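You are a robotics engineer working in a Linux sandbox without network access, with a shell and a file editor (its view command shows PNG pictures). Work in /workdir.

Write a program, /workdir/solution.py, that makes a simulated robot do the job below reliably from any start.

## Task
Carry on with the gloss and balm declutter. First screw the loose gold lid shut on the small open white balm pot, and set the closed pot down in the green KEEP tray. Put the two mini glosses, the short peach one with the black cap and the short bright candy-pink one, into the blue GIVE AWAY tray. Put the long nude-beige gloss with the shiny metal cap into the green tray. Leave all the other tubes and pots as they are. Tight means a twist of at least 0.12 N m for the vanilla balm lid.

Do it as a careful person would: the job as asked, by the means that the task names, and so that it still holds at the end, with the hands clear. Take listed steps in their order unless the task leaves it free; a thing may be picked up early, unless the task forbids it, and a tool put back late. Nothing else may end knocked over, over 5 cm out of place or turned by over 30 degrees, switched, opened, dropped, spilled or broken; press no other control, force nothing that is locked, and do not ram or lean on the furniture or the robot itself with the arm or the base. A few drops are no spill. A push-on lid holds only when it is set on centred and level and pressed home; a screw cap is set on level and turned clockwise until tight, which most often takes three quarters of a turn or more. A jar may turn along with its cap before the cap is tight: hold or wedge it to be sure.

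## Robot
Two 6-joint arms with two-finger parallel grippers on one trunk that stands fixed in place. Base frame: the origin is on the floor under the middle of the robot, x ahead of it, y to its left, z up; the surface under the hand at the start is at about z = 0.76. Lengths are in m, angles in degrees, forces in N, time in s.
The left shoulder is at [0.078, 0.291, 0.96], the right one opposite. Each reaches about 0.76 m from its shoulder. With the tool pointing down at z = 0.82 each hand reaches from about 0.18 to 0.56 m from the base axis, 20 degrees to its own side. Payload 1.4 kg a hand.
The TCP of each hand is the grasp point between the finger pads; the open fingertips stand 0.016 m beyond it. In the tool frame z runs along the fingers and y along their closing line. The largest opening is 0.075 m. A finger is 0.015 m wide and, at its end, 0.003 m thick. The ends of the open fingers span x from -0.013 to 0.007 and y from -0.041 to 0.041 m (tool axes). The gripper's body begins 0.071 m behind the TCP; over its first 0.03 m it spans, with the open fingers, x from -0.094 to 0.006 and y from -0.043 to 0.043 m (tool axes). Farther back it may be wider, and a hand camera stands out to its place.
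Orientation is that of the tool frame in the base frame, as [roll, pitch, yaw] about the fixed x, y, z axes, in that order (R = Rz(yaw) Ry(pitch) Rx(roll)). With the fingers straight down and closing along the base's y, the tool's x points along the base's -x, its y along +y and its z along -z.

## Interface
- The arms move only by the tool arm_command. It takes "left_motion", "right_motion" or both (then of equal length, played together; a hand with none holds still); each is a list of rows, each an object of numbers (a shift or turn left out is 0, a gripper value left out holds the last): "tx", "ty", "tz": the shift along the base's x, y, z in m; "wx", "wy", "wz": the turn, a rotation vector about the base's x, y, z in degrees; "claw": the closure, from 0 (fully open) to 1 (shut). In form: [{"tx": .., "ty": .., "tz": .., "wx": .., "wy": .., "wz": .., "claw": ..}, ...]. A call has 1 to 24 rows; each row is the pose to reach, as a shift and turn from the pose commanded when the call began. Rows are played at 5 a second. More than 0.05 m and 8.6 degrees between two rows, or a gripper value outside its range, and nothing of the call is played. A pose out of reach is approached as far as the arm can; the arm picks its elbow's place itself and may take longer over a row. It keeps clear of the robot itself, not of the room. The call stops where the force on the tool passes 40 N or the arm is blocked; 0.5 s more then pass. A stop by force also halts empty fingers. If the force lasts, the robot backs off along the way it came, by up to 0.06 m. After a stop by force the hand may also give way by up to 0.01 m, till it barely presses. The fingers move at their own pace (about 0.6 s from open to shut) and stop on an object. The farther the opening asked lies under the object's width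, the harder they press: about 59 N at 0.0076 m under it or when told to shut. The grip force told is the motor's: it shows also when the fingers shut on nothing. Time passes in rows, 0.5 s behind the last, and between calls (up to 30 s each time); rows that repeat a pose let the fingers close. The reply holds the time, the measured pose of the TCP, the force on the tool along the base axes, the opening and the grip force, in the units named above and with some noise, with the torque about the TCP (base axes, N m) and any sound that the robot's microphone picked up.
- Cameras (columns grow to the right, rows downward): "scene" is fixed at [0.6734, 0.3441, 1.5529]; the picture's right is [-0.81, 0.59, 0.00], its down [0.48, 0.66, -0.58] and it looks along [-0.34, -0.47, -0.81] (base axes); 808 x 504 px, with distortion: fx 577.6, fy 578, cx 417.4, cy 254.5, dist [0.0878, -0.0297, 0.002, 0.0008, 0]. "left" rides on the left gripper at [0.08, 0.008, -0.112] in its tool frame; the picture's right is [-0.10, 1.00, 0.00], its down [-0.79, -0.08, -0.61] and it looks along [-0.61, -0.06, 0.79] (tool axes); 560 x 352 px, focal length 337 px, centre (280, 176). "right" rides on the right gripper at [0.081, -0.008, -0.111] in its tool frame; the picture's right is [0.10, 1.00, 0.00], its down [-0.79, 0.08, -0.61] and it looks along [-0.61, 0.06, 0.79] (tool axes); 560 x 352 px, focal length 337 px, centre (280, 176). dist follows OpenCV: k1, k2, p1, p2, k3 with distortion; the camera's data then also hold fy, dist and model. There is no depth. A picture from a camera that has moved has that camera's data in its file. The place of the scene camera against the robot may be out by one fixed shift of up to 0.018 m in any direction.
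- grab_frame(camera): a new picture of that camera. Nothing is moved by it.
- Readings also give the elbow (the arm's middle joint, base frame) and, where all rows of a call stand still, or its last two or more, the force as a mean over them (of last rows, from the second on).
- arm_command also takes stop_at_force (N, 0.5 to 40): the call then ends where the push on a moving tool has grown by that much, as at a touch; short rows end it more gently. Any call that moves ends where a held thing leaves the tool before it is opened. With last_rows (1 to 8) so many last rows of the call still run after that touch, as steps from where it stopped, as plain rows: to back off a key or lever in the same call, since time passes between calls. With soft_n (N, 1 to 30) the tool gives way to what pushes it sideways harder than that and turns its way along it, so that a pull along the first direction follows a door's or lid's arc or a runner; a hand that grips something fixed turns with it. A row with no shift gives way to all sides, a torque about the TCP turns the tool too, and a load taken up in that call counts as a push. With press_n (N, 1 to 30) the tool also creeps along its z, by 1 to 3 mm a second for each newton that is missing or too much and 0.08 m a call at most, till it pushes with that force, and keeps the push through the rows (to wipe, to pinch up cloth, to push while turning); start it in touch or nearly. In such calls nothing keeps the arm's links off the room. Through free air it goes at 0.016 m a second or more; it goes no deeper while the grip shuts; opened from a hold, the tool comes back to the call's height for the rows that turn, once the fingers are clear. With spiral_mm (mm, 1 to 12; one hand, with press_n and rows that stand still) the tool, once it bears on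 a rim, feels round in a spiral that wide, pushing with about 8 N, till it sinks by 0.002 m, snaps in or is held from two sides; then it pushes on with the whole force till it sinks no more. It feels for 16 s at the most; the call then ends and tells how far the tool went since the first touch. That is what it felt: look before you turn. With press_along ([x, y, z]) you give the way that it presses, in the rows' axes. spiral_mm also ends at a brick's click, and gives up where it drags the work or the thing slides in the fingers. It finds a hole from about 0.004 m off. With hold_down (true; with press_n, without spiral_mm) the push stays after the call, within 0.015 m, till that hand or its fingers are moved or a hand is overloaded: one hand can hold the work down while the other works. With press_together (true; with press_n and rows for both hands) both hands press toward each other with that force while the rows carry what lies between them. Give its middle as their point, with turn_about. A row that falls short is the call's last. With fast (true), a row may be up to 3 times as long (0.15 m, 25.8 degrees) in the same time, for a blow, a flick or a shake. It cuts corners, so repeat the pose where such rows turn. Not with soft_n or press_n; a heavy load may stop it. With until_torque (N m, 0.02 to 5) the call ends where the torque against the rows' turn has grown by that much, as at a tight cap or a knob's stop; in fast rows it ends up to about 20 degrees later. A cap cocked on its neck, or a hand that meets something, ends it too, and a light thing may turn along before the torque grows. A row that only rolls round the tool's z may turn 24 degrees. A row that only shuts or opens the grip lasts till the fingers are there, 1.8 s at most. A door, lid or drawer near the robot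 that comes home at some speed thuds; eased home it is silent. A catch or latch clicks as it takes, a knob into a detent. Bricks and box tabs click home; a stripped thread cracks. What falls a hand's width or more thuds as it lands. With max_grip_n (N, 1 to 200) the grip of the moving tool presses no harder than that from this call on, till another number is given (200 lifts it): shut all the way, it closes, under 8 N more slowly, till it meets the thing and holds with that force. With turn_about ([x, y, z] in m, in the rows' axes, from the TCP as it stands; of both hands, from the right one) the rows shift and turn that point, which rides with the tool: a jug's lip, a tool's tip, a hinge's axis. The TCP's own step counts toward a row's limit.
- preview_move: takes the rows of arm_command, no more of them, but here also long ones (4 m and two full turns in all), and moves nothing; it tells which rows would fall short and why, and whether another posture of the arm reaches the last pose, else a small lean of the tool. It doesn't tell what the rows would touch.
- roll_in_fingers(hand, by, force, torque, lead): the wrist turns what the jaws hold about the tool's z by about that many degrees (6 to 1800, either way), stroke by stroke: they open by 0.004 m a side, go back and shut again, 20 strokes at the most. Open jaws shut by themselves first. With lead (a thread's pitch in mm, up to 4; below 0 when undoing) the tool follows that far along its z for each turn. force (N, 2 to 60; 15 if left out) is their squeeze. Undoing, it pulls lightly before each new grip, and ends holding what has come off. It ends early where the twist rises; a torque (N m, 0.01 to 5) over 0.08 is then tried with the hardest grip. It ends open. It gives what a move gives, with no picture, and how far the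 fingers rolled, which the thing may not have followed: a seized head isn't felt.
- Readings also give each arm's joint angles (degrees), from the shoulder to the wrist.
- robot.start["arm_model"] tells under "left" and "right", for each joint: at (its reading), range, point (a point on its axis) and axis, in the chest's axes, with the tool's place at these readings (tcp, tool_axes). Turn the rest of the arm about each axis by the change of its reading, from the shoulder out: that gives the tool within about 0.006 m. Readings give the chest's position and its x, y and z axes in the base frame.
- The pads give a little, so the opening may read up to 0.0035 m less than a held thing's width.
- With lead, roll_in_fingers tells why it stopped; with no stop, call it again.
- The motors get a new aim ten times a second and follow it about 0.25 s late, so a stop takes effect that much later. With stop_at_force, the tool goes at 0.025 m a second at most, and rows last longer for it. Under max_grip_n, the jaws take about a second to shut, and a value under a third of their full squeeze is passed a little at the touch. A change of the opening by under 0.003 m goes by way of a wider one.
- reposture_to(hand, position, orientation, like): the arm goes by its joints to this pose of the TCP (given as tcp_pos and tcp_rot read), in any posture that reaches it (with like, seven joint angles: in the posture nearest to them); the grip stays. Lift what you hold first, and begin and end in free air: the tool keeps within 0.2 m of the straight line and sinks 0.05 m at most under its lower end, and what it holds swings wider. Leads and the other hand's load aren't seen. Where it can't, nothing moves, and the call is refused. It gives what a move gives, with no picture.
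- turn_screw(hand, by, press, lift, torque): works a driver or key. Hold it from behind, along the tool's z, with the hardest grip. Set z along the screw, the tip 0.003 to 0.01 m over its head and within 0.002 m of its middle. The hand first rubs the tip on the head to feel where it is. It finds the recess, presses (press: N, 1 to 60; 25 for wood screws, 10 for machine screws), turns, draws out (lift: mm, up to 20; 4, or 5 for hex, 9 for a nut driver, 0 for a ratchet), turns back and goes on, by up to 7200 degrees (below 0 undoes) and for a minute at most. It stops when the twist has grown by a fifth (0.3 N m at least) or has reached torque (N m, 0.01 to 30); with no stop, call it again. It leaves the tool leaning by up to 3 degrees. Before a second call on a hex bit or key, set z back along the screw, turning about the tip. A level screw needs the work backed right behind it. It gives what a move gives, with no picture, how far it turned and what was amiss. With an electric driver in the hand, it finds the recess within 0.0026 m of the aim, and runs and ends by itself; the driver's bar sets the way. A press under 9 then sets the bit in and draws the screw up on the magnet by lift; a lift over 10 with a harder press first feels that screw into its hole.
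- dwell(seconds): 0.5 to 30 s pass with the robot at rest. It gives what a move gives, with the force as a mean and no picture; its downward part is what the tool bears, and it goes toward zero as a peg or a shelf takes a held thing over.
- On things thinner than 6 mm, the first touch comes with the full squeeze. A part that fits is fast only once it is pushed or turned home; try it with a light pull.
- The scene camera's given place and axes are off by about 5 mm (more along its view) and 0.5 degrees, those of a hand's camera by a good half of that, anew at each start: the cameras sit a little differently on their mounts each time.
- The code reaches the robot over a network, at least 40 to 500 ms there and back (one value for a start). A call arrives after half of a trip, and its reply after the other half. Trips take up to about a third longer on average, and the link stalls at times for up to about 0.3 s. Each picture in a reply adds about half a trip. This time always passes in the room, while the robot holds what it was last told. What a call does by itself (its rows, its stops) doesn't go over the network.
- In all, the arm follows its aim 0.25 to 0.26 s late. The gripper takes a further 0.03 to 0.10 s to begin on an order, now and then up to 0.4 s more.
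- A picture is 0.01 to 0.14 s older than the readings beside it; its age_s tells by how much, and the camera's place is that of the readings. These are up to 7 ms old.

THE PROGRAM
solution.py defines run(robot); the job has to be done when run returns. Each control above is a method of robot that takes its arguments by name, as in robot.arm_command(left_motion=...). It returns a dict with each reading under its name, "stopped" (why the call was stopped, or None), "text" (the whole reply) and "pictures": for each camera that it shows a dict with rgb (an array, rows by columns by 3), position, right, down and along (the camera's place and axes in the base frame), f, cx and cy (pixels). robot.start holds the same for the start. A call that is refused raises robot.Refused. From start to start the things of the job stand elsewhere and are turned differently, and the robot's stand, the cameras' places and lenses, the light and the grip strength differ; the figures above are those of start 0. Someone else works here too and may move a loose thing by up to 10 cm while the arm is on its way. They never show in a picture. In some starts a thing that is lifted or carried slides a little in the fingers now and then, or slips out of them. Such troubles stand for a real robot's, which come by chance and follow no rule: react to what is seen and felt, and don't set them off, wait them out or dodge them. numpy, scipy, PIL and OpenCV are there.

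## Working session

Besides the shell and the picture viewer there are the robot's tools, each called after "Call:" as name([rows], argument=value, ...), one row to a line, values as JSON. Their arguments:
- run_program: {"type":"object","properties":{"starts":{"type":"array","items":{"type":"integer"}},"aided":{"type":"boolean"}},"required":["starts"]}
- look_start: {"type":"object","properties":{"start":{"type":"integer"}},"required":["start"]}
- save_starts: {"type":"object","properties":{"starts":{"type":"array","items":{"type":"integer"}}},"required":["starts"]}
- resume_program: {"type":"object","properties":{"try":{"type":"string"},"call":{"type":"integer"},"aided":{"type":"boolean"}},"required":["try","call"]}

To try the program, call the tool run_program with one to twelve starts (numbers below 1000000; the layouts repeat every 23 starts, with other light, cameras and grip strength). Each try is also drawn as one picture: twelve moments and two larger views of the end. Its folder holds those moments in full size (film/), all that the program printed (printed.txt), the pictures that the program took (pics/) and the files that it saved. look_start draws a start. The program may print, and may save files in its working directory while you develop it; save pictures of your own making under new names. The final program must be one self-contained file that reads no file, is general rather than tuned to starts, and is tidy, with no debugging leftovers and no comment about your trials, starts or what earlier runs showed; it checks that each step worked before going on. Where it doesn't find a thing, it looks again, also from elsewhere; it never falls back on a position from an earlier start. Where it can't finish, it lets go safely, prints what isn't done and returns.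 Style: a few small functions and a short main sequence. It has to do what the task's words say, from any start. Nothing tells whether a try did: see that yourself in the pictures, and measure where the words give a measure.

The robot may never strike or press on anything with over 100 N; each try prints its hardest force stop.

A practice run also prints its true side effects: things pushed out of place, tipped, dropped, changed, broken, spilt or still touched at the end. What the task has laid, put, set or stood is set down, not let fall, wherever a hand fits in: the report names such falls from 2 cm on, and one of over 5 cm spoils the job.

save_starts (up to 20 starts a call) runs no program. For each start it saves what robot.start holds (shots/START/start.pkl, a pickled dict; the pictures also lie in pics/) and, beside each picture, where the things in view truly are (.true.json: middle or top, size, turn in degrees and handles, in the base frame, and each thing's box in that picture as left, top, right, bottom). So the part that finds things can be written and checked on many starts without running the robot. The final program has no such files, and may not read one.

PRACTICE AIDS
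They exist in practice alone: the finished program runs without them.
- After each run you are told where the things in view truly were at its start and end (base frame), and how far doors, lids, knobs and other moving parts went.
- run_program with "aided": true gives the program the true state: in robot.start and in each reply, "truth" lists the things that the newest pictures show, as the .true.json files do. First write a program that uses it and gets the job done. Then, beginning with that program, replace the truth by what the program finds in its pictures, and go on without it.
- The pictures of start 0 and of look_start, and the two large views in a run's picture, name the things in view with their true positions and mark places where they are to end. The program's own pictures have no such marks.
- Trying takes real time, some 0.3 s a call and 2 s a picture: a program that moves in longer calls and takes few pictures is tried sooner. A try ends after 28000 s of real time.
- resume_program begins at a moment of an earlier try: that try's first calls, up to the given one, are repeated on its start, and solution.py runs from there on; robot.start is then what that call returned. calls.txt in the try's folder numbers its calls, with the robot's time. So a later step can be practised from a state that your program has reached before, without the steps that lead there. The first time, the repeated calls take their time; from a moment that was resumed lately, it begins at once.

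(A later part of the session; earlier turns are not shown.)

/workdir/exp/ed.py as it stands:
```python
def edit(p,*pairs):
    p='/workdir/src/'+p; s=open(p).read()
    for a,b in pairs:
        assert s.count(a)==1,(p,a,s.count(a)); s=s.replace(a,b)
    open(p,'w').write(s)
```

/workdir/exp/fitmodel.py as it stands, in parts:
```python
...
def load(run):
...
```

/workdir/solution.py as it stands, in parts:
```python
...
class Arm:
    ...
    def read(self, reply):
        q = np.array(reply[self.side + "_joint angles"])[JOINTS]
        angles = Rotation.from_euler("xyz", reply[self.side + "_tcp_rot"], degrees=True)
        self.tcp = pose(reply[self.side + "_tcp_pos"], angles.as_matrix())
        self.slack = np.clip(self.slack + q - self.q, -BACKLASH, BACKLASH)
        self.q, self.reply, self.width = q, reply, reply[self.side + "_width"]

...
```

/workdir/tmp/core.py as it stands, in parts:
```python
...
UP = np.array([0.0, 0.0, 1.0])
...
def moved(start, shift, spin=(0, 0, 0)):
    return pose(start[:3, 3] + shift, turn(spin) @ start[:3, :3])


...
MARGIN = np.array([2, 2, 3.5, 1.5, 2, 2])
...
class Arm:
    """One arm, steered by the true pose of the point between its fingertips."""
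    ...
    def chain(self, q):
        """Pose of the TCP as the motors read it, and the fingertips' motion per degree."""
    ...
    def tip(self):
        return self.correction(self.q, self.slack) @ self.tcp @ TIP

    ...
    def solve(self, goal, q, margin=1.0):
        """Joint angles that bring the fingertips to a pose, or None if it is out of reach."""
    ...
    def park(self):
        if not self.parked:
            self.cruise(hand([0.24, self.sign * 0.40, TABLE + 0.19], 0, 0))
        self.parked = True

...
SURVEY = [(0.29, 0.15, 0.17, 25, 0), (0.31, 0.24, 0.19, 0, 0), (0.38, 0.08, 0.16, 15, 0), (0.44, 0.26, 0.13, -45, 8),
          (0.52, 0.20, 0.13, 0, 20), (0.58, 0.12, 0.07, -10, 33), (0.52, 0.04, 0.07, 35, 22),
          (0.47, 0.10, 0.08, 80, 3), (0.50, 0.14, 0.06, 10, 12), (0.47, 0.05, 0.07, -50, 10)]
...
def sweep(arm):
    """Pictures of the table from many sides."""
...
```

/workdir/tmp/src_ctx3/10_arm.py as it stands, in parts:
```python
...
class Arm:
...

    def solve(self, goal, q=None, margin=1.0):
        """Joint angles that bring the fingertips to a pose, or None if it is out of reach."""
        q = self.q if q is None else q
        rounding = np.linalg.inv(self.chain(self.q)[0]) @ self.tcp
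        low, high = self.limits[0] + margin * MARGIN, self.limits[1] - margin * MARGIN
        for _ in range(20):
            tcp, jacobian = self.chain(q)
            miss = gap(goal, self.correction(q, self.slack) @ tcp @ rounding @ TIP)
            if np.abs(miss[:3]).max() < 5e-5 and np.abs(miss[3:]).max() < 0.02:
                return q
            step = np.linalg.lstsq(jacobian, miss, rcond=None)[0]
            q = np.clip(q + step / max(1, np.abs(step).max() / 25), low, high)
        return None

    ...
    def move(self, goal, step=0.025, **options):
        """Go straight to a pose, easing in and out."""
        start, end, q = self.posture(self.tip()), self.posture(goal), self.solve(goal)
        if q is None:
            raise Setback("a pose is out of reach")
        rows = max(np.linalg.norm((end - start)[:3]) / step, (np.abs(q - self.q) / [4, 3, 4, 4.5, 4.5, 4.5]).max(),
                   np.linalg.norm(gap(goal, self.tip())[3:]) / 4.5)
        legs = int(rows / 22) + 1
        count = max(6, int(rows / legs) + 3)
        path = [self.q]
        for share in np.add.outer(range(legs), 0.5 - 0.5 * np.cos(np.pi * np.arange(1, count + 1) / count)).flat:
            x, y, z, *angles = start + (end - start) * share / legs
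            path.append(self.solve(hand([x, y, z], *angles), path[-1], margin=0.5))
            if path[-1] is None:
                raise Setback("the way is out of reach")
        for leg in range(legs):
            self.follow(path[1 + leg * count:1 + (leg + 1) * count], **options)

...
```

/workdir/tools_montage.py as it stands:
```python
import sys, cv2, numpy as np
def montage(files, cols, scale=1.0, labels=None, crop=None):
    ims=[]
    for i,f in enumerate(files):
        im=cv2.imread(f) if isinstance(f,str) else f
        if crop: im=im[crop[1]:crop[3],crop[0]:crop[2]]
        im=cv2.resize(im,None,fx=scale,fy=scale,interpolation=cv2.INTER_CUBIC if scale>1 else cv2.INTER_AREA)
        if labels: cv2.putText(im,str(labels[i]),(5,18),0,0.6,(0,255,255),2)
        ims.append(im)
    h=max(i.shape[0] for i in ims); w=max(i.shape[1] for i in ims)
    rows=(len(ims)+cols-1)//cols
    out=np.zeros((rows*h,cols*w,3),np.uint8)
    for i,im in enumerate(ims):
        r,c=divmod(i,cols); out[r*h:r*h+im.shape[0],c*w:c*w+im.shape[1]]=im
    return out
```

```bash
cd /workdir; cat src/30_calib.py; grep -n "solve(" src/*.py; cat exp/ed.py; cat build.sh
```

```text
# ---------------------------------------------------------------- calibration

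MAP = np.array([[0.001, 0, 0.15], [0, 0.001, -0.55], [0, 0, 1]])
MAP_SIZE = (700, 1100)
JITTER = np.array([0.0004, 0.0004, 0.0002, 0.04, 0.04, 0.07])
FINGER_ENDS = np.array([[0.006, -0.039, 0.016], [0.006, 0.039, 0.016]])
# Ahead, sideways, height of the fingertips, yaw from the arm's own bearing, lean.
SURVEY = [(0.29, 0.15, 0.17, 25, 0), (0.31, 0.24, 0.19, 0, 0), (0.38, 0.08, 0.16, 15, 0), (0.44, 0.26, 0.13, -45, 8),
          (0.52, 0.20, 0.13, 0, 20), (0.58, 0.12, 0.07, -10, 33), (0.52, 0.04, 0.07, 35, 22),
          (0.47, 0.10, 0.08, 80, 3), (0.50, 0.14, 0.06, 10, 12), (0.47, 0.05, 0.07, -50, 10)]


def grain_map(view):
    """The wood grain as seen from straight above, and where it is seen."""
    def flat(image):
        return cv2.warpPerspective(image, warp, MAP_SIZE, flags=cv2.INTER_LINEAR | cv2.WARP_INVERSE_MAP)

    def mean(radius):
        return cv2.GaussianBlur(grey * seen, (0, 0), radius) / (cv2.GaussianBlur(seen, (0, 0), radius) + 1e-6)

    warp = view.plane(TABLE) @ MAP
    grey = flat(cv2.GaussianBlur(np.log(np.float32(view.rgb).sum(2) + 10), (0, 0), 0.7))
    rows, columns = np.ogrid[:MAP_SIZE[1], :MAP_SIZE[0]]
    x, y = transform(np.linalg.inv(MAP), view.camera[:2, 3])
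    near = np.hypot(columns - x, rows - y) * MAP[0, 0] < 1.5 * (view.camera[2, 3] - TABLE)
    near &= warp[2, 0] * columns + warp[2, 1] * rows + warp[2, 2] > 0
    seen = np.float32(near & (flat(cv2.erode(np.float32(view.wood), np.ones((7, 7)))) > 0.99))
    return np.clip((mean(0.9) - mean(4)) * seen, -0.05, 0.05), np.uint8(seen), warp


def match_grain(first, second, half, reach):
    """Rows of a pixel in each of two pictures that show one spot, and a 2 x 2 weight."""
    edge, matches = half + reach, []
    shared = np.multiply(*(cv2.boxFilter(seen, cv2.CV_32F, (2 * half,) * 2) for seen in (first[1], second[1])))
    for y, x in np.argwhere(shared[edge:-edge:half, edge:-edge:half] > 0.55) * half + edge:
        scores = cv2.matchTemplate(second[0][y - edge:y + edge + 1, x - edge:x + edge + 1],
                                   first[0][y - half:y + half + 1, x - half:x + half + 1], cv2.TM_CCORR_NORMED)
        _, best, _, (i, j) = cv2.minMaxLoc(scores)
        if best < 0.5 or not (0 < i < 2 * reach and 0 < j < 2 * reach):
            continue
        peak = scores[j - 1:j + 2, i - 1:i + 2].astype(float)
        skew = (peak[0, 2] + peak[2, 0] - peak[0, 0] - peak[2, 2]) / 4
        curve = np.array([[2 * best - peak[1, 0] - peak[1, 2], skew], [skew, 2 * best - peak[0, 1] - peak[2, 1]]])
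        if np.linalg.eigvalsh(curve)[0] > 0.003:
            fine = np.linalg.solve(curve, [peak[1, 2] - peak[1, 0], peak[2, 1] - peak[0, 1]]) / 2
            matches.append(np.r_[transform(first[2], np.array([x, y])),
                                 transform(second[2], fine + [x + i - reach, y + j - reach]),
                                 np.linalg.cholesky(curve / (1.05 - best)).T.ravel()])
    return np.reshape(matches, (-1, 8))


def match_views(views, half, reach):
    """All matches of the grain between any two pictures, and which two each belongs to."""
    maps = [grain_map(view) for view in views]
    found = {(i, j): match_grain(maps[i], maps[j], half, reach) for i, j in combinations(range(len(views)), 2)}
    return np.vstack(list(found.values())), np.repeat(list(found), [len(rows) for rows in found.values()], axis=0)


def finger_pixels(views):
    """Where the ends of the open fingers stand out against the wood."""
    redness, ends = np.array([np.float32(view.rgb[..., 0]) - view.rgb[..., 1] for view in views]), []
    woods = np.array([view.wood for view in views])
    for x, y in np.int32(views[0].project(transform(views[0].tool, FINGER_ENDS))):
        clearest = np.argsort(-woods[:, y - 32:y + 25, x - 30:x + 30].sum((1, 2)))[:5]
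        window = np.median(redness[clearest, y - 32:y + 40, x - 45:x + 45], axis=0)
        finger, wood = np.percentile(window, [3, 65])
        cover = np.clip(2 * (wood - window) / (wood - finger) - 0.5, 0, 1)
        _, labels, stats, _ = cv2.connectedComponentsWithStats(np.uint8(cover > 0.7))
        cover *= cv2.dilate(np.uint8(labels == 1 + stats[1:, cv2.CC_STAT_AREA].argmax()), np.ones((5, 5)))
        top = np.interp(3.0, np.maximum.accumulate(cover.sum(1)), np.arange(len(cover)))
        rows = np.exp(-0.5 * (np.arange(len(cover)) - top - 2) ** 2) @ cover
        ends.append([x - 45 + rows @ np.arange(len(rows)) / rows.sum(), y - 32 + top])
    return np.array(ends)


def calibrate(arm, views):
    """Fit the arm's errors so that all pictures agree on the grain and on the fingers."""
    def misfit(scaled):
        error, jitters = np.split(scaled, [len(ERROR_SPREAD)])
        if not np.array_equal(arm.error, error * ERROR_SPREAD):
            arm.error = error * ERROR_SPREAD
            for view in views:
                view.update()
        cameras = np.array([moved(view.camera, jitter[:3], jitter[3:])
                            for view, jitter in zip(views, jitters.reshape(-1, 6) * JITTER)])[owners]
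        directions = np.einsum("nkij,nkj->nki", cameras[..., :3, :3], rays)
        spots = cameras[..., :2, 3] + directions[..., :2] * (TABLE - cameras[..., 2:3, 3]) / directions[..., 2:]
        grain = np.einsum("nij,nj->ni", weights, spots[:, 0] - spots[:, 1]).ravel() * 1000 / tolerance
        drawn = np.mean([view.project(transform(view.tool, FINGER_ENDS)) for view in views], axis=0)
        return np.r_[np.sign(grain) * np.sqrt(np.log1p(grain ** 2)), (drawn - ends).ravel() / 0.3, scaled]

    ends, scaled = finger_pixels(views), np.zeros(len(ERROR_SPREAD) + 6 * len(views))
    for half, reach, tolerance in [(26, 20, 2.0), (20, 8, 0.5), (14, 3, 0.2)]:
        matches, owners = match_views(views, half, reach)
        pixels, weights = matches[:, :4].reshape(-1, 2, 2), matches[:, 4:].reshape(-1, 2, 2)
        rays = np.dstack([pixels, np.ones((len(matches), 2))]) @ np.linalg.inv(views[0].lens).T
        scaled = least_squares(misfit, scaled, ftol=1e-3, max_nfev=15, x_scale=30.0).x
        misfit(scaled)


def sweep(arm):
    """Pictures of the table from many sides."""
    views = []
    for x, y, z, yaw, lean in SURVEY:
        place = pose([x, arm.sign * y, TABLE + z])
        arm.cruise(hand(place[:3, 3], arm.bearing(place) + arm.sign * yaw + arm.habit / 4, lean), opening=OPENING)
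        views.append(arm.look())
    return views


src/10_arm.py:77:    def solve(self, goal, q, margin=1.0):
src/10_arm.py:92:        q = self.solve(lifted(goal, max(goal[2, 3], CRUISE)), self.zero, margin=2)
src/10_arm.py:147:        start, end, q = self.posture(self.tip()), self.posture(goal), self.solve(goal, self.zero)
src/10_arm.py:157:            path.append(self.solve(hand([x, y, z], *angles), path[-1], margin=0.5))
src/10_arm.py:193:            path.append(self.solve(moved(start, pull * min(1, 3 * share), UP * angle * share), path[-1], margin=0.5))
src/30_calib.py:45:            fine = np.linalg.solve(curve, [peak[1, 2] - peak[1, 0], peak[2, 1] - peak[0, 1]]) / 2
def edit(p,*pairs):
    p='/workdir/src/'+p; s=open(p).read()
    for a,b in pairs:
        assert s.count(a)==1,(p,a,s.count(a)); s=s.replace(a,b)
    open(p,'w').write(s)
#!/bin/bash
# usage: build.sh [experiment main]
cd /workdir; cat src/[0-9]*.py > solution.py
cp solution.py tmp/core.py
if [ -n "$1" ]; then cat exp/dev.py "$1" >> solution.py; fi
```

```bash
cd /workdir; cat src/20_view.py src/40_things.py; ls; ls runs 2>/dev/null | tail -20
```

```text
# ---------------------------------------------------------------- pictures

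FINGER = np.linspace([*product((-0.005, 0.001, 0.007), (0, 0.0045), [0.017])],
                     [*product((-0.06, -0.026, 0.008), (-0.001, 0.026), [-0.06])], 30).reshape(-1, 3)
# Middle and spread of each colour's tones: logs of red over green, green over blue and brightness.
COLOURS = {"wood": ([0.0, 0.0, -0.1], [0.10, 0.07, 0.45]),
           "black": ([-0.42, -0.22, -1.0], [0.07, 0.06, 0.38]),
           "white": ([-0.44, -0.19, 0.9], [0.05, 0.05, 0.40]),
           "cream": ([-0.44, -0.06, 0.95], [0.04, 0.04, 0.42]),
           "gold": ([-0.30, 0.16, 0.75], [0.07, 0.11, 0.35]),
           "beige": ([-0.255, -0.19, 0.8], [0.045, 0.035, 0.28]),
           "pearl": ([-0.33, -0.11, 0.8], [0.03, 0.025, 0.25]),
           "candy": ([0.11, -0.45, 0.55], [0.08, 0.06, 0.40]),
           "mauve": ([-0.13, -0.35, 0.3], [0.06, 0.05, 0.35]),
           "green": ([-0.60, -0.13, 0.75], [0.055, 0.045, 0.55]),
           "blue": ([-0.60, -0.35, 0.65], [0.06, 0.055, 0.60])}


def fingers(opening):
    """Points all over each of the two fingers, in the tool's axes."""
    return [(FINGER + [0, opening / 2, 0]) * [1, side, 1] for side in (1, -1)]


class View:
    """A picture without distortion, and the camera's true place."""

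    def __init__(self, picture, arm=None):
        self.lens = np.array([[picture["f"], 0, picture["cx"] - 0.5],
                              [0, picture.get("fy", picture["f"]), picture["cy"] - 0.5], [0, 0, 1]])
        self.rgb = np.asarray(picture["rgb"], np.uint8)
        if picture.get("dist") is not None:
            self.rgb = cv2.undistort(self.rgb, self.lens, np.array(picture["dist"], float))
        axes = Rotation.from_matrix(np.transpose([picture["right"], picture["down"], picture["along"]]))
        self.given, self.arm = pose(picture["position"], axes.as_matrix()), arm
        self.woods, tones = arm.woods if arm else [], self.raw_tones()
        self.woods.append(np.median(tones[(tones[..., 0] > 0.3) & (tones[..., 2] < 4.9)], axis=0))
        if arm:
            self.q, self.slack, self.tcp, self.width, self.load = arm.q, arm.slack, arm.tcp, arm.width, arm.load
        self.update()

    def update(self):
        """Place the camera by the arm's present calibration."""
        self.camera = self.given
        if self.arm:
            correction = self.arm.correction(self.q, self.slack)
            self.camera = correction @ self.given @ pose(self.arm.error[15:18], turn(self.arm.error[18:]))
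            self.tool = correction @ self.tcp
        self.matrix = self.lens @ np.linalg.inv(self.camera)[:3]

    def project(self, points):
        return transform(self.matrix, points)

    def plane(self, z):
        """Homography from x and y at a height to pixels."""
        return np.c_[self.matrix[:, :2], self.matrix[:, 2] * z + self.matrix[:, 3]]

    def ground(self, pixels, z=TABLE):
        return transform(np.linalg.inv(self.plane(z)), pixels)

    def raw_tones(self):
        logs = np.log(cv2.GaussianBlur(np.float32(self.rgb), (0, 0), 0.8) + 4)
        return np.dstack([logs[..., 0] - logs[..., 1], logs[..., 1] - logs[..., 2], logs.mean(2)])

    def tones(self):
        """The pixels' tones against those that the wood has in this camera."""
        return self.raw_tones() - np.median(self.woods, axis=0)

    @cached_property
    def wood(self):
        return (np.abs(self.tones()) < [0.27, 0.22, 0.55]).all(2)

    @cached_property
    def clear(self):
        """Pixels that the gripper and its load do not cover."""
        mask = np.ones(self.rgb.shape[:2], np.float32)
        if self.arm:
            for corners in fingers(self.width) + ([] if self.load is None else [transform(TIP, self.load)]):
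                cv2.fillConvexPoly(mask, cv2.convexHull(np.int32(self.project(transform(self.tool, corners)))), 0)
            mask[285:] = 0
        return mask

    def even_tones(self):
        """The tones with shadows lifted, going by the wood around, and with overexposed hues restored."""
        tones = self.tones()
        hues, brightness = tones[..., :2], tones[..., 2]
        wood = self.clear * (np.abs(hues) < [0.16, 0.12]).all(2)
        shade = cv2.GaussianBlur(wood * brightness, (0, 0), 16) / (cv2.GaussianBlur(wood, (0, 0), 16) + 0.02)
        clipped = (self.rgb[..., :2] > 250) & (self.rgb[..., 2:] < [256, 245])
        hues = np.where(clipped, np.maximum(hues, np.float32(COLOURS["cream"][0][:2])), hues)
        return np.dstack([hues, brightness - np.minimum(shade + 0.1, 0)])

    @cached_property
    def odds(self):
        """For each colour how surely the pixels have it, in 255ths to save memory."""
        tones = self.even_tones()
        odds = {name: (1 + np.sum(((tones - np.float32(middle)) / np.float32(spread)) ** 2, axis=2) / 8) ** -6
                for name, (middle, spread) in COLOURS.items()}
        total = sum(odds.values()) + 0.003
        return {name: np.uint8(255 * self.clear * value / total + 0.5) for name, value in odds.items()}

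    def share(self, colours):
        """How surely each pixel has one of some colours."""
        return sum(np.float32(self.odds[name]) for name in colours.split()) / 255

    def score(self, colours):
        """1 for some colours, 0 for glare and for what is covered, -1 for all else."""
        return self.share(colours) + self.share(colours + " white cream").clip(max=self.clear) - self.clear


# ---------------------------------------------------------------- finding things

HALF_TURN = pose([0, 0, 0], turn(UP * 180))
RING = np.array([along(angle) for angle in range(0, 360, 10)])


def disc(radius, *heights):
    return np.vstack([RING * radius + UP * height for height in heights])


def rod(radius, *ends):
    return np.vstack([RING[::2, [2, 0, 1]] * radius + [end, 0, 0.007] for end in ends])


def slab(length, width, height):
    return RING * 0.012 + np.sign(RING + 1e-6) * [length / 2 - 0.012, width / 2 - 0.012, 0] + UP * height


class Part(NamedTuple):
    """A convex body, with the least shares of it that must have its colours and be in view."""
    colours: str
    corners: np.ndarray
    filled: float = 0.55
    seen: float = 0.7


@dataclass(eq=False)
class Thing:
    name: str
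    parts: list
    halo: np.ndarray  # a wider outline, into which the first part's colours do not run on
    turns: tuple = ()  # headings to try against that of a patch; none for what is round
    width: float = 0.0  # between the jaws
    yaw: float = 0.0  # of the hand against the thing's length
    slot: tuple = (0, 0)  # its place in a tray


POT_BODY = np.vstack([disc(0.019, 0, 0.009), disc(0.0175, 0.017)])
TRAY_BODY = np.vstack([slab(0.160, 0.105, 0), slab(0.170, 0.115, 0.028)])
SHINY = "gold white cream pearl"
LID = Thing("lid", [Part("gold", disc(0.0195, 0, 0.009), 0.2), Part(SHINY, disc(0.0195, 0, 0.009), 0.6)],
            disc(0.028, 0, 0.009), width=0.039)
POT = Thing("open pot", [Part("cream white", POT_BODY, seen=0.35), Part("cream", disc(0.009, 0.016), 0.33, 0)],
            disc(0.027, 0, 0.017), width=0.038)
CLOSED = Thing("closed pot", [Part("gold", disc(0.0195, 0.0105, 0.0195), 0.2), Part(SHINY, disc(0.0192, 0, 0.0195))],
               disc(0.028, 0, 0.0195), width=0.039, slot=(0.036, 0.017))
PEACH = Thing("peach mini gloss", [Part("beige", rod(0.005, -0.029, -0.008)),
                                   Part("black", rod(0.0068, -0.005, 0.031), 0.33)],
              rod(0.006, -0.043, 0.033), (0, 180), 0.062, 90, (0.012, 0.018))
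PINK = Thing("pink mini gloss", [Part("candy", rod(0.0058, -0.028, 0.028))],
             rod(0.006, -0.042, 0.042), (0,), 0.060, 90, (0.012, 0.018))
NUDE = Thing("nude gloss", [Part("beige", rod(0.005, -0.052, -0.001), seen=0.85),
                            Part("white blue black green", rod(0.006, 0.004, 0.055), 0.33, 0.3)],
             rod(0.006, -0.066, 0.055), (0, 180), 0.014, 0, (0, 0.020))
KEEP = Thing("green tray", [Part("green", TRAY_BODY, 0.45, 0.07)], slab(0.21, 0.155, 0.014), (0, 60, 120))
GIVE = Thing("blue tray", [Part("blue", TRAY_BODY, 0.45, 0.07)], slab(0.21, 0.155, 0.014), (0, 60, 120))


def covered(sums, pixels):
    """Sum of a score over the convex hull of some pixels, from its sums along the rows."""
    start = cv2.convexHull(np.float32(pixels))[:, 0].astype(float)
    edge = np.roll(start, 1, axis=0) - start
    top, bottom = np.clip([start[:, 1].min(), start[:, 1].max()], 0, len(sums) - 1)
    rows = top + (bottom - top) * (np.arange(48) + 0.5) / 48
    share = (rows[:, None] - start[:, 1]) / (edge[:, 1] + 1e-9)
    columns, hit = start[:, 0] + share * edge[:, 0], (share >= 0) & (share <= 1)
    sides = columns.min(1, where=hit, initial=1e4), columns.max(1, where=hit, initial=-1e4)
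    left, right = (map_coordinates(sums, [rows, side - 0.5], order=1, mode="nearest") for side in sides)
    return (right - left).mean() * (bottom - top)


def area(view, place, corners, image=None):
    """Pixels that an outline takes up, or the sum of an image over them."""
    pixels = np.float32(view.project(transform(place, corners)))
    if image is None:
        return 1e-6 + cv2.contourArea(cv2.convexHull(pixels))
    return 1e-6 + covered(np.cumsum(image, axis=1), pixels)


def clutter(view, place, corners):
    """The share of an outline that is not seen to be bare table."""
    return 1 - area(view, place, corners, view.share("wood")) / area(view, place, corners)


def align(view, outlines, place, turning, step):
    """Shift a level pose till its outlines cover the most of their scores."""
    def shifted(x):
        return moved(place, [x[0] * step, x[1] * step, 0], UP * x[2] * 8 if turning else (0, 0, 0))

    def loss(x):
        return -sum(covered(sums, view.project(transform(shifted(x), corners))) for sums, corners in outlines)

    count = 3 if turning else 2
    options = {"initial_simplex": np.eye(count + 1, count) - 0.3, "xatol": 0.015, "fatol": np.inf, "maxfev": 150}
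    result = minimize(loss, np.zeros(count), method="Nelder-Mead", options=options)
    return -result.fun, shifted(result.x)


def resembles(view, thing, place, strictnesses=(1, 1)):
    """Whether enough of a thing is in view there, has its colours and ends where it should."""
    for part, strictness in zip(thing.parts, strictnesses):
        whole, seen, filled = (area(view, place, part.corners, image)
                               for image in (None, view.clear, view.share(part.colours)))
        if seen < part.seen * whole or filled < strictness * part.filled * seen - 0.1 * (whole - seen) - 1:
            return False
    colours, corners = thing.parts[0][:2]
    spilt, around = (area(view, place, thing.halo, image) - area(view, place, corners, image)
                     for image in (view.share(colours), view.clear))
    return spilt < 0.25 * around + 1


def guesses(view, thing, floor):
    """Poses suggested by the patches of a thing's first colours that are about its size."""
    colours, corners = thing.parts[0][:2]
    middle, size = (corners.min(0) + corners.max(0)) / 2, np.ptp(corners[:, 0])
    patches = cv2.morphologyEx(np.uint8(view.share(colours) > 0.5), cv2.MORPH_OPEN, np.ones((3, 3)))
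    _, labels, stats, _ = cv2.connectedComponentsWithStats(cv2.morphologyEx(patches, cv2.MORPH_CLOSE, np.ones((7, 7))))
    for label in 1 + np.argsort(-stats[1:, cv2.CC_STAT_AREA])[:25]:
        points = view.ground(np.argwhere(labels == label)[:, ::-1], floor + middle[2])
        centre, (spreads, axes) = points.mean(0), np.linalg.eigh(np.cov(points.T))
        if 0.2 < centre[0] < 0.8 and abs(centre[1]) < 0.52 and 0.35 < np.sqrt(12 * spreads[1]) / size < 1.8:
            for angle in np.add(thing.turns, heading(axes[:, 1])) if thing.turns else [0]:
                yield pose([*centre, floor], turn(UP * angle)) @ pose([-middle[0], 0, 0])


def lies_in(tray, place):
    return (np.abs((np.linalg.inv(tray) @ place)[:2, 3]) < [0.078, 0.05]).all()


def detect(view, thing, expected=None, tray=None):
    """The pose of a thing where it shows best, the expected one preferred, or None. A tray dulls its colours."""
    best_score, best = 0 if tray is None else -np.inf, None
    outlines = [(np.cumsum(view.score(part.colours), axis=1), part.corners) for part in thing.parts]
    starts = [] if expected is None else [expected, expected @ HALF_TURN][:1 + (180 in thing.turns)]
    for count, guess in enumerate(chain(starts, guesses(view, thing, TABLE if expected is None else expected[2, 3]))):
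        score, place = align(view, outlines, guess, thing.turns, np.ptp(thing.halo[:, 1]) / 12 + 0.002)
        score *= 1.03 if count < len(starts) else 0.5 if starts and apart(place, expected) > 0.03 else 1
        if score > best_score and (resembles(view, thing, place) if tray is None else
                                   lies_in(tray, place) and resembles(view, thing, place, (0.5, 0))):
            best_score, best = score, place
    if best is not None and starts and 180 not in thing.turns and best[:3, 0] @ expected[:3, 0] < 0:
        best = best @ HALF_TURN
    return best


def sightings(views, thing):
    """The poses of a thing on which the most pictures agree, from the fullest view down."""
    finds = [(view, place) for view in views if (place := detect(view, thing)) is not None]
    finds.sort(key=lambda find: -area(*find, thing.halo, find[0].clear))
    groups = [[other for _, other in finds if apart(other, place) < 0.02] for _, place in finds]
    return max(groups, key=len, default=[])


build.sh
exp
pics
runs
shots
solution.py
src
start0
tmp
tools_montage.py
052_start225
052_start226
052_start231
052_start232
052_start233
052_start234
052_start235
052_start260
053_start276
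053_start282
053_start283
053_start284
053_start285
053_start286
053_start287
053_start288
053_start289
053_start296
053_start297
053_start298
```

```bash
cd /workdir; cp -r src tmp/src_053; cd exp; python3 - <<'EOF'
from ed import edit
edit('10_arm.py',
('''    def solve(self, goal, q, margin=1.0):
        """Joint angles that bring the fingertips to a pose, or None if it is out of reach."""
        rounding = np.linalg.inv(self.chain(self.q)[0]) @ self.tcp
        low, high = self.limits[0] + margin * MARGIN, self.limits[1] - margin * MARGIN
''','''    def solve(self, goal, q=None, margin=1.0):
        """Joint angles that bring the fingertips to a pose, or None if it is out of reach."""
        rounding = np.linalg.inv(self.chain(self.q)[0]) @ self.tcp
        low, high = self.limits[0] + margin * MARGIN, self.limits[1] - margin * MARGIN
        q = np.clip(self.zero, low, high) if q is None else q
        low, high = np.minimum(low, q), np.maximum(high, q)  # a joint that is near its limit may come away from it
'''),
('CRUISE)), self.zero, margin=2)','CRUISE)), margin=2)'),
('self.solve(goal, self.zero)','self.solve(goal)'))
EOF
cd ..; ./build.sh; cd exp; cat > park2.py <<'EOF'
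import sys,glob,pickle,numpy as np,collections
sys.path.insert(0,'/workdir/tmp')
import core
from core import *
np.set_printoptions(precision=2,suppress=True,linewidth=150)
res=collections.Counter()
for f in sorted(glob.glob('/workdir/shots/*/start.pkl'),key=lambda f:int(f.split('/')[-2])):
    class R:
        start=pickle.load(open(f,'rb'))
    for side in ('left','right'):
      for target in (None,87.5,88.0,88.3):
        for job in ('park','sweep'):
            a=Arm(R,side)
            if target:
                # raise the hand until the wrist is at the target
                lim=a.limits.copy(); a.limits[1,3]=120
                q=a.q; t=a.tip()
                while q[3]<target:
                    t=moved(t,UP*0.001); q=a.solve(t,q,0)
                q=q.copy(); q[3]=target
                a.limits=lim; a.q=a.aim=q; a.tcp=a.chain(q)[0]
            sent=[]
            def follow(path,**o): sent.append(path); a.q=path[-1]; a.tcp=a.chain(a.q)[0]
            a.follow=follow; a.look=lambda:None
            q0=a.q.copy(); t0=a.tip()[:3,3]
            try:
                if job=='park': a.park()
                else:
                    core.SURVEY=core.SURVEY[:1]; sweep(a)
                r='ok%d'%len(sent)
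            except Setback as s: r=str(s); print(f.split('/')[-2],side,target,job,q0,t0,r)
            res[target,job,r]+=1
for k in sorted(res,key=str): print(k,res[k])
EOF
python3 park2.py
```

```text
(87.5, 'park', 'ok1') 88
(87.5, 'sweep', 'ok1') 88
(88.0, 'park', 'ok1') 88
(88.0, 'sweep', 'ok1') 88
(88.3, 'park', 'ok1') 88
(88.3, 'sweep', 'ok1') 88
(None, 'park', 'ok1') 88
(None, 'sweep', 'ok1') 88
```

```bash
cd /workdir/runs; ls 053_start289 053_start296; cat 053_start289/printed.txt 053_start296/printed.txt; head -5 053_start296/calls.txt; wc -l 053_start296/calls.txt 053_start289/calls.txt; ls 053_start296/pics | tail -5; cat ../exp/pics.py; cat ../exp/ends.py
```

```text
053_start289:
calls.txt
film
film.png
pics
printed.txt
solution.py

053_start296:
calls.txt
film
film.png
pics
printed.txt
solution.py
Trying again: a pose is out of reach
Trying again: the fingers missed the pink mini gloss
1 3.9 s arm_command
2 6.1 s arm_command
3 7.3 s dwell
4 7.6 s grab_frame
5 9.9 s arm_command
  472 053_start296/calls.txt
  494 053_start289/calls.txt
  966 total
517_left.png
520_left.json
520_left.png
525_right.json
525_right.png
# pics.py run n n n ... : montage of a try's own pictures
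import sys,glob,cv2
sys.path.insert(0,'/workdir')
from tools_montage import montage
ims=[]
for n in sys.argv[2:]:
    f=glob.glob('/workdir/runs/%s/pics/%03d_*.png'%(sys.argv[1],int(n)))[0]
    im=cv2.resize(cv2.imread(f),(560,352)); cv2.putText(im,f.split('/')[-1][:-4],(5,340),0,0.7,(0,255,255),2); ims.append(im)
n=len(ims); cv2.imwrite('/workdir/tmp/m.png',montage(ims,2 if n<=4 else 3 if n<=9 else 4,1.0 if n<=9 else 0.75))
import numpy as np
# start: keep(x,y,yaw), give(x,y,yaw), pot(x,y), peach(x,y), pink(x,y), nude(x,y)
D={221:[(364,-238,67),(413,271,119),(364,-279),(393,259),(438,260),(349,-217)],222:[(361,-159,-139),(457,135,-89),(377,-123),(437,134),(473,114),(381,-168)],
223:[(317,-56,119),(386,332,48),(281,-33),(366,344),(387,301),(345,-70)],224:[(281,-144,166),(355,157,22),(318,-137),(345,173),(340,134),(294,-170)],
225:[(318,-18,-171),(402,210,110),(283,-48),(426,192),(385,208),(294,-6)],226:[(357,-171,-44),(432,250,91),(397,-185),(411,248),(446,229),(331,-175)],
231:[(367,-81,145),(368,193,72),(408,-89),(347,198),(373,167),(343,-89)],232:[(448,-206,132),(364,206,159),(482,-223),(331,199),(388,216),(417,-197)],
233:[(277,-160,-73),(341,133,-39),(246,-132),(330,115),(369,133),(287,-132)],234:[(293,-134,-152),(330,171,-4),(315,-102),(329,149),(353,183),(312,-150)],
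235:[(382,-317,-72),(477,153,-109),(406,-346),(456,158),(483,128),(367,-337)],260:[(364,-141,166),(364,279,-100),(405,-135),(343,282),(373,256),(369,-161)]}
for s,(k,g,*t) in D.items():
    o=[]
    for n,p,tr in zip(['pot','peach','pink','nude'],t,[k,g,g,k]):
        a=np.radians(tr[2]); q=np.array([[np.cos(a),np.sin(a)],[-np.sin(a),np.cos(a)]])@np.subtract(p,tr[:2]); o.append('%s %3d,%3d'%(n,*np.abs(q)))
    print(s,*o,sep=' | ')
print('tray floor half-size 80,52 mm')
```

```bash
cd /workdir/runs; ls 053_start296/pics/*.png | sed 's/.*\///; s/.png//' | tr '\n' ' ' ; echo; cat 053_start296/calls.txt | awk '{print $1,$2,$4}' | sed -n '330,472p' | tr '\n' ';' | sed 's/arm_command/a/g; s/grab_frame/G/g; s/dwell/d/g'; echo; python3 - <<'EOF'
import json,glob
for f in sorted(glob.glob('/workdir/shots/296/pics/000_scene.true.json')):
    d=json.load(open(f)); d=d if isinstance(d,list) else d.get('things',d)
    for t in d:
        if 'centre' in t: print(t['name'],t['centre'],t.get('yaw'))
EOF
```

```text
000_left 000_right 000_scene 005_left 009_left 014_left 018_left 021_left 025_left 029_left 033_left 037_left 041_left 047_right 050_right 054_right 058_right 062_right 065_right 069_right 073_right 078_right 082_right 086_right 090_right 094_right 098_right 118_right 122_right 125_right 141_right 145_right 157_right 172_right 188_right 203_right 216_right 233_right 247_right 259_right 262_right 267_right 270_right 285_right 293_right 298_left 301_left 304_left 307_left 320_left 331_left 334_left 337_left 340_left 344_left 369_left 372_left 375_left 378_left 381_left 394_left 405_left 409_right 413_left 416_left 419_left 423_left 426_left 429_left 433_left 436_left 439_left 442_left 447_right 450_right 453_right 456_right 459_right 462_right 465_right 468_right 471_right 475_right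 478_right 482_right 485_right 500_right 508_right 512_right 517_left 520_left 525_right 
330 648.0 d;331 648.2 G;332 650.5 a;333 651.8 d;334 652.0 G;335 654.2 a;336 655.5 d;337 657.5 a;338 659.0 a;339 660.5 a;340 662.1 a;341 663.4 d;342 670.0 a;343 672.5 a;344 677.6 a;345 678.9 d;346 679.1 G;347 681.5 a;348 683.1 a;349 684.6 a;350 685.9 d;351 687.9 a;352 689.9 a;353 692.0 a;354 694.8 a;355 696.1 d;356 696.3 G;357 700.8 a;358 704.8 a;359 706.1 d;360 706.3 G;361 710.6 a;362 714.4 a;363 715.6 d;364 715.9 G;365 718.2 a;366 719.5 d;367 719.7 G;368 723.0 a;369 724.3 d;370 724.5 G;371 728.4 a;372 729.7 d;373 729.9 G;374 733.2 a;375 734.5 d;376 734.8 G;377 737.3 a;378 738.5 d;379 738.7 G;380 742.1 a;381 743.3 d;382 744.5 d;383 744.8 G;384 748.5 a;385 749.7 d;386 750.0 G;387 754.3 a;388 755.6 d;389 755.8 G;390 760.4 a;391 761.6 d;392 761.8 G;393 767.2 a;394 771.2 a;395 772.5 d;396 772.7 G;397 775.0 a;398 776.3 d;399 776.5 G;400 780.1 a;401 781.3 d;402 781.6 G;403 785.5 a;404 786.8 d;405 787.1 G;406 790.4 a;407 791.6 d;408 791.8 G;409 794.1 a;410 795.4 d;411 795.6 G;412 798.9 a;413 800.2 d;414 800.4 G;415 804.1 a;416 805.4 d;417 805.6 G;418 810.0 a;419 811.2 d;420 811.5 G;421 816.0 a;422 817.2 d;423 817.5 G;424 828.3 a;425 829.5 d;426 829.8 G;427 836.2 a;428 838.1 a;429 839.4 d;430 839.6 G;431 841.9 a;432 843.1 d;433 843.4 G;434 845.7 a;435 847.0 d;436 848.9 a;437 850.7 a;438 852.2 a;439 853.8 a;440 855.4 a;441 856.9 a;442 858.2 d;443 860.1 a;444 862.5 a;445 866.8 a;446 868.0 d;447 868.2 G;448 870.6 a;449 871.8 d;450 873.8 a;451 875.9 a;452 878.0 a;453 881.0 a;454 882.3 d;455 882.6 G;456 884.9 a;457 886.2 d;458 887.4 d;459 887.6 G;460 891.9 a;461 896.1 a;462 897.4 d;463 898.6 d;464 898.8 G;465 901.2 a;466 902.5 d;467 902.7 G;468 907.2 a;469 911.2 a;470 912.4 d;471 912.7 G;472 917.0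 a;
vanilla balm pot [0.49, 0.046, 0.768] 35.0
peach mini lip gloss [0.59, 0.163, 0.767] -39.0
give away tray [0.312, 0.115, 0.774] -59.0
pink mini lip gloss [0.601, 0.153, 0.766] -39.0
nude lip gloss [0.529, -0.165, 0.767] -174.0
keep tray [0.366, -0.158, 0.774] -81.0
nude lip gloss wand [0.531, -0.184, 0.767] -174.0
vanilla balm lid [0.52, -0.04, 0.764] -90.0
clear lip gloss wand [0.603, -0.171, 0.767] 176.0
clear lip gloss [0.604, -0.152, 0.767] 176.0
coral lip gloss [0.617, -0.182, 0.767] -4.0
coral lip gloss wand [0.619, -0.164, 0.767] -4.0
slim cherry lipstick [0.62, -0.046, 0.766] -22.0
slim cherry lipstick cap [0.638, -0.001, 0.766] -22.0
orchid shimmer lip gloss [0.675, -0.171, 0.771] -14.0
```

View /workdir/runs/053_start296/film.png

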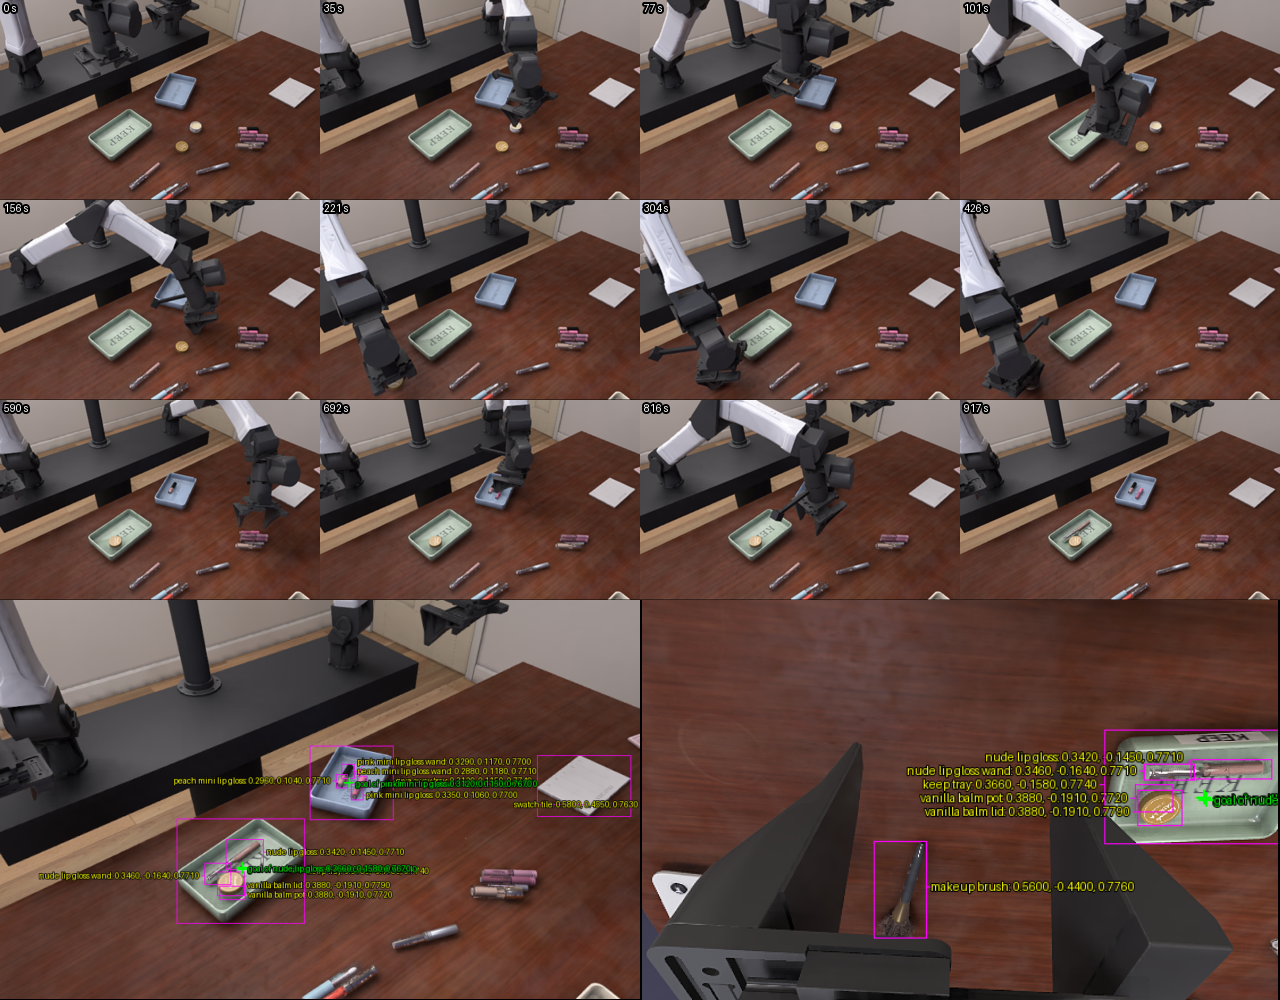

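```bash
cd /workdir; python3 exp/pics.py 053_start296 304 307 334 337 340 344 372 375 378; cat runs/053_start296/calls.txt | awk '{print $1,$2,$4}' | sed -n '290,335p' | tr '\n' ';' | sed 's/arm_command/a/g; s/grab_frame/G/g; s/dwell/d/g'
```

```text
290 579.3 a;291 580.5 d;292 580.8 G;293 584.8 a;294 586.0 d;295 586.2 G;296 588.5 a;297 589.7 d;298 590.0 G;299 592.4 a;300 594.0 a;301 595.6 a;302 597.1 a;303 598.7 a;304 600.2 a;305 601.5 d;306 603.5 a;307 605.0 a;308 606.6 a;309 608.1 a;310 609.7 a;311 611.3 a;312 612.9 a;313 614.1 d;314 616.3 a;315 617.5 d;316 619.5 a;317 621.9 a;318 623.1 d;319 624.4 d;320 629.1 a;321 630.4 d;322 630.6 G;323 635.6 a;324 636.9 d;325 637.2 G;326 639.5 a;327 640.7 d;328 640.9 G;329 646.7 a;330 648.0 d;331 648.2 G;332 650.5 a;333 651.8 d;334 652.0 G;335 654.2 a;
```

View /workdir/tmp/m.png

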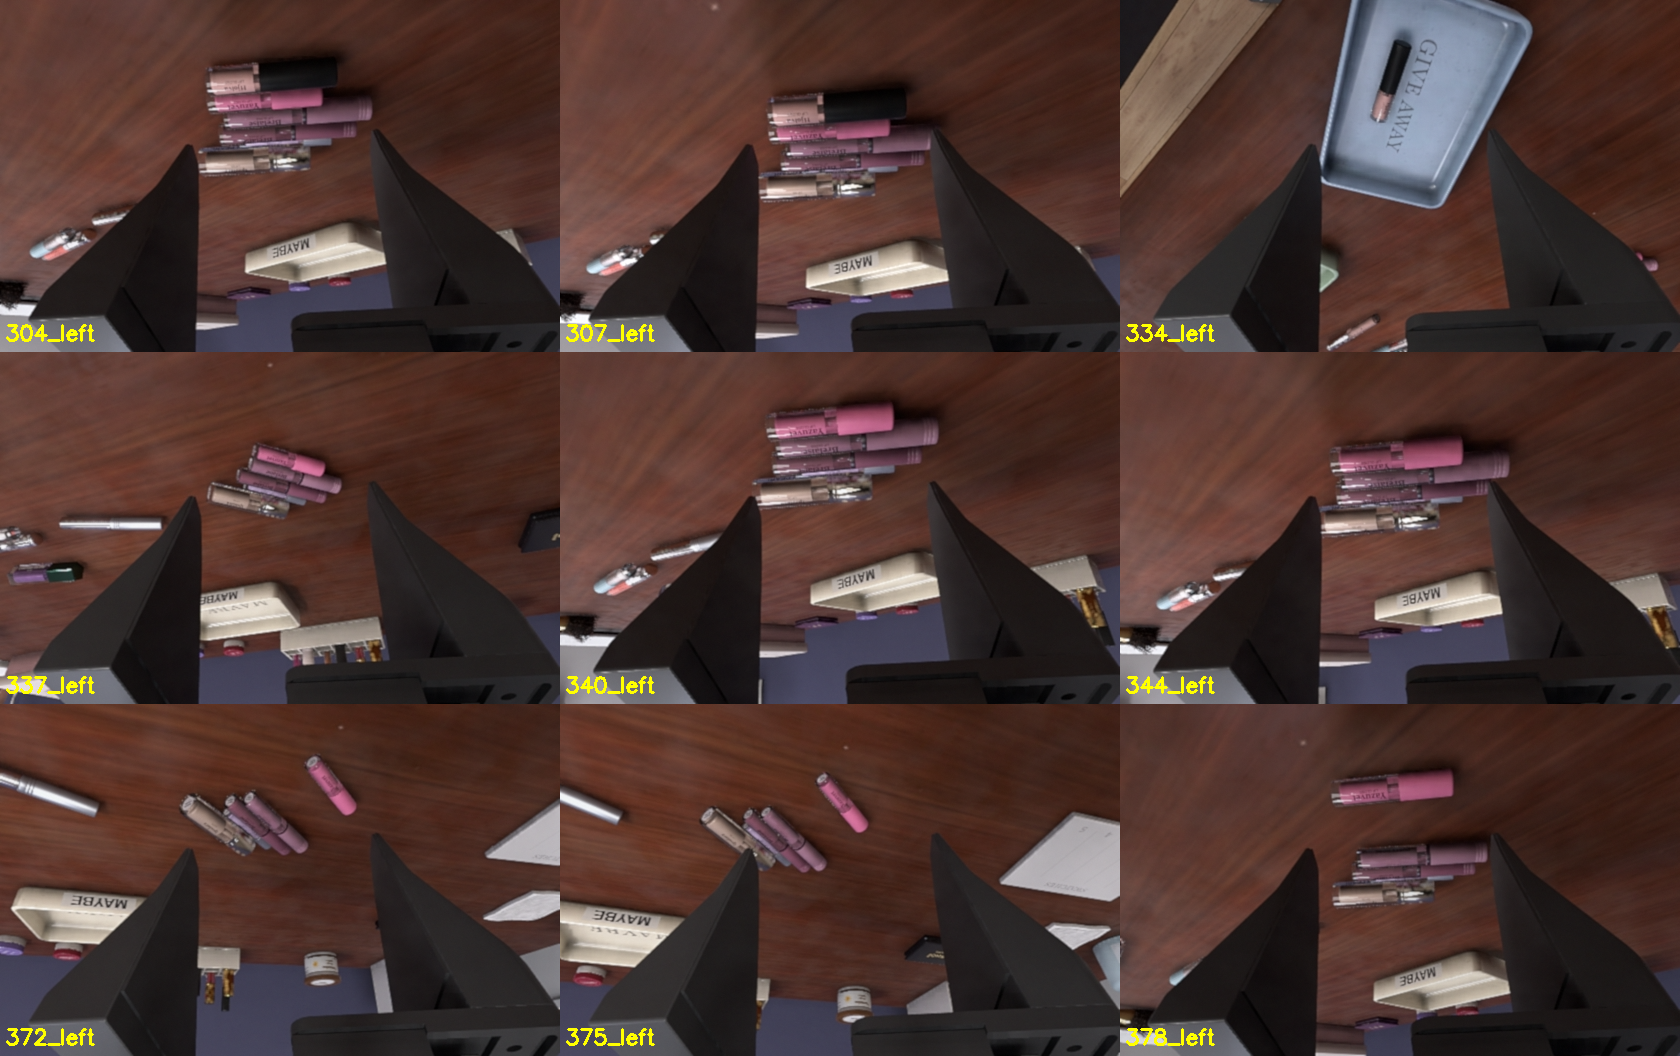

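```bash
cd /workdir; ./build.sh; awk 'length>120' solution.py; grep -c -E "Logged|pickle|truth" solution.py; python3 -c "import ast;ast.parse(open('solution.py').read())"; wc -l solution.py
```

```text
0
1135 solution.py
```

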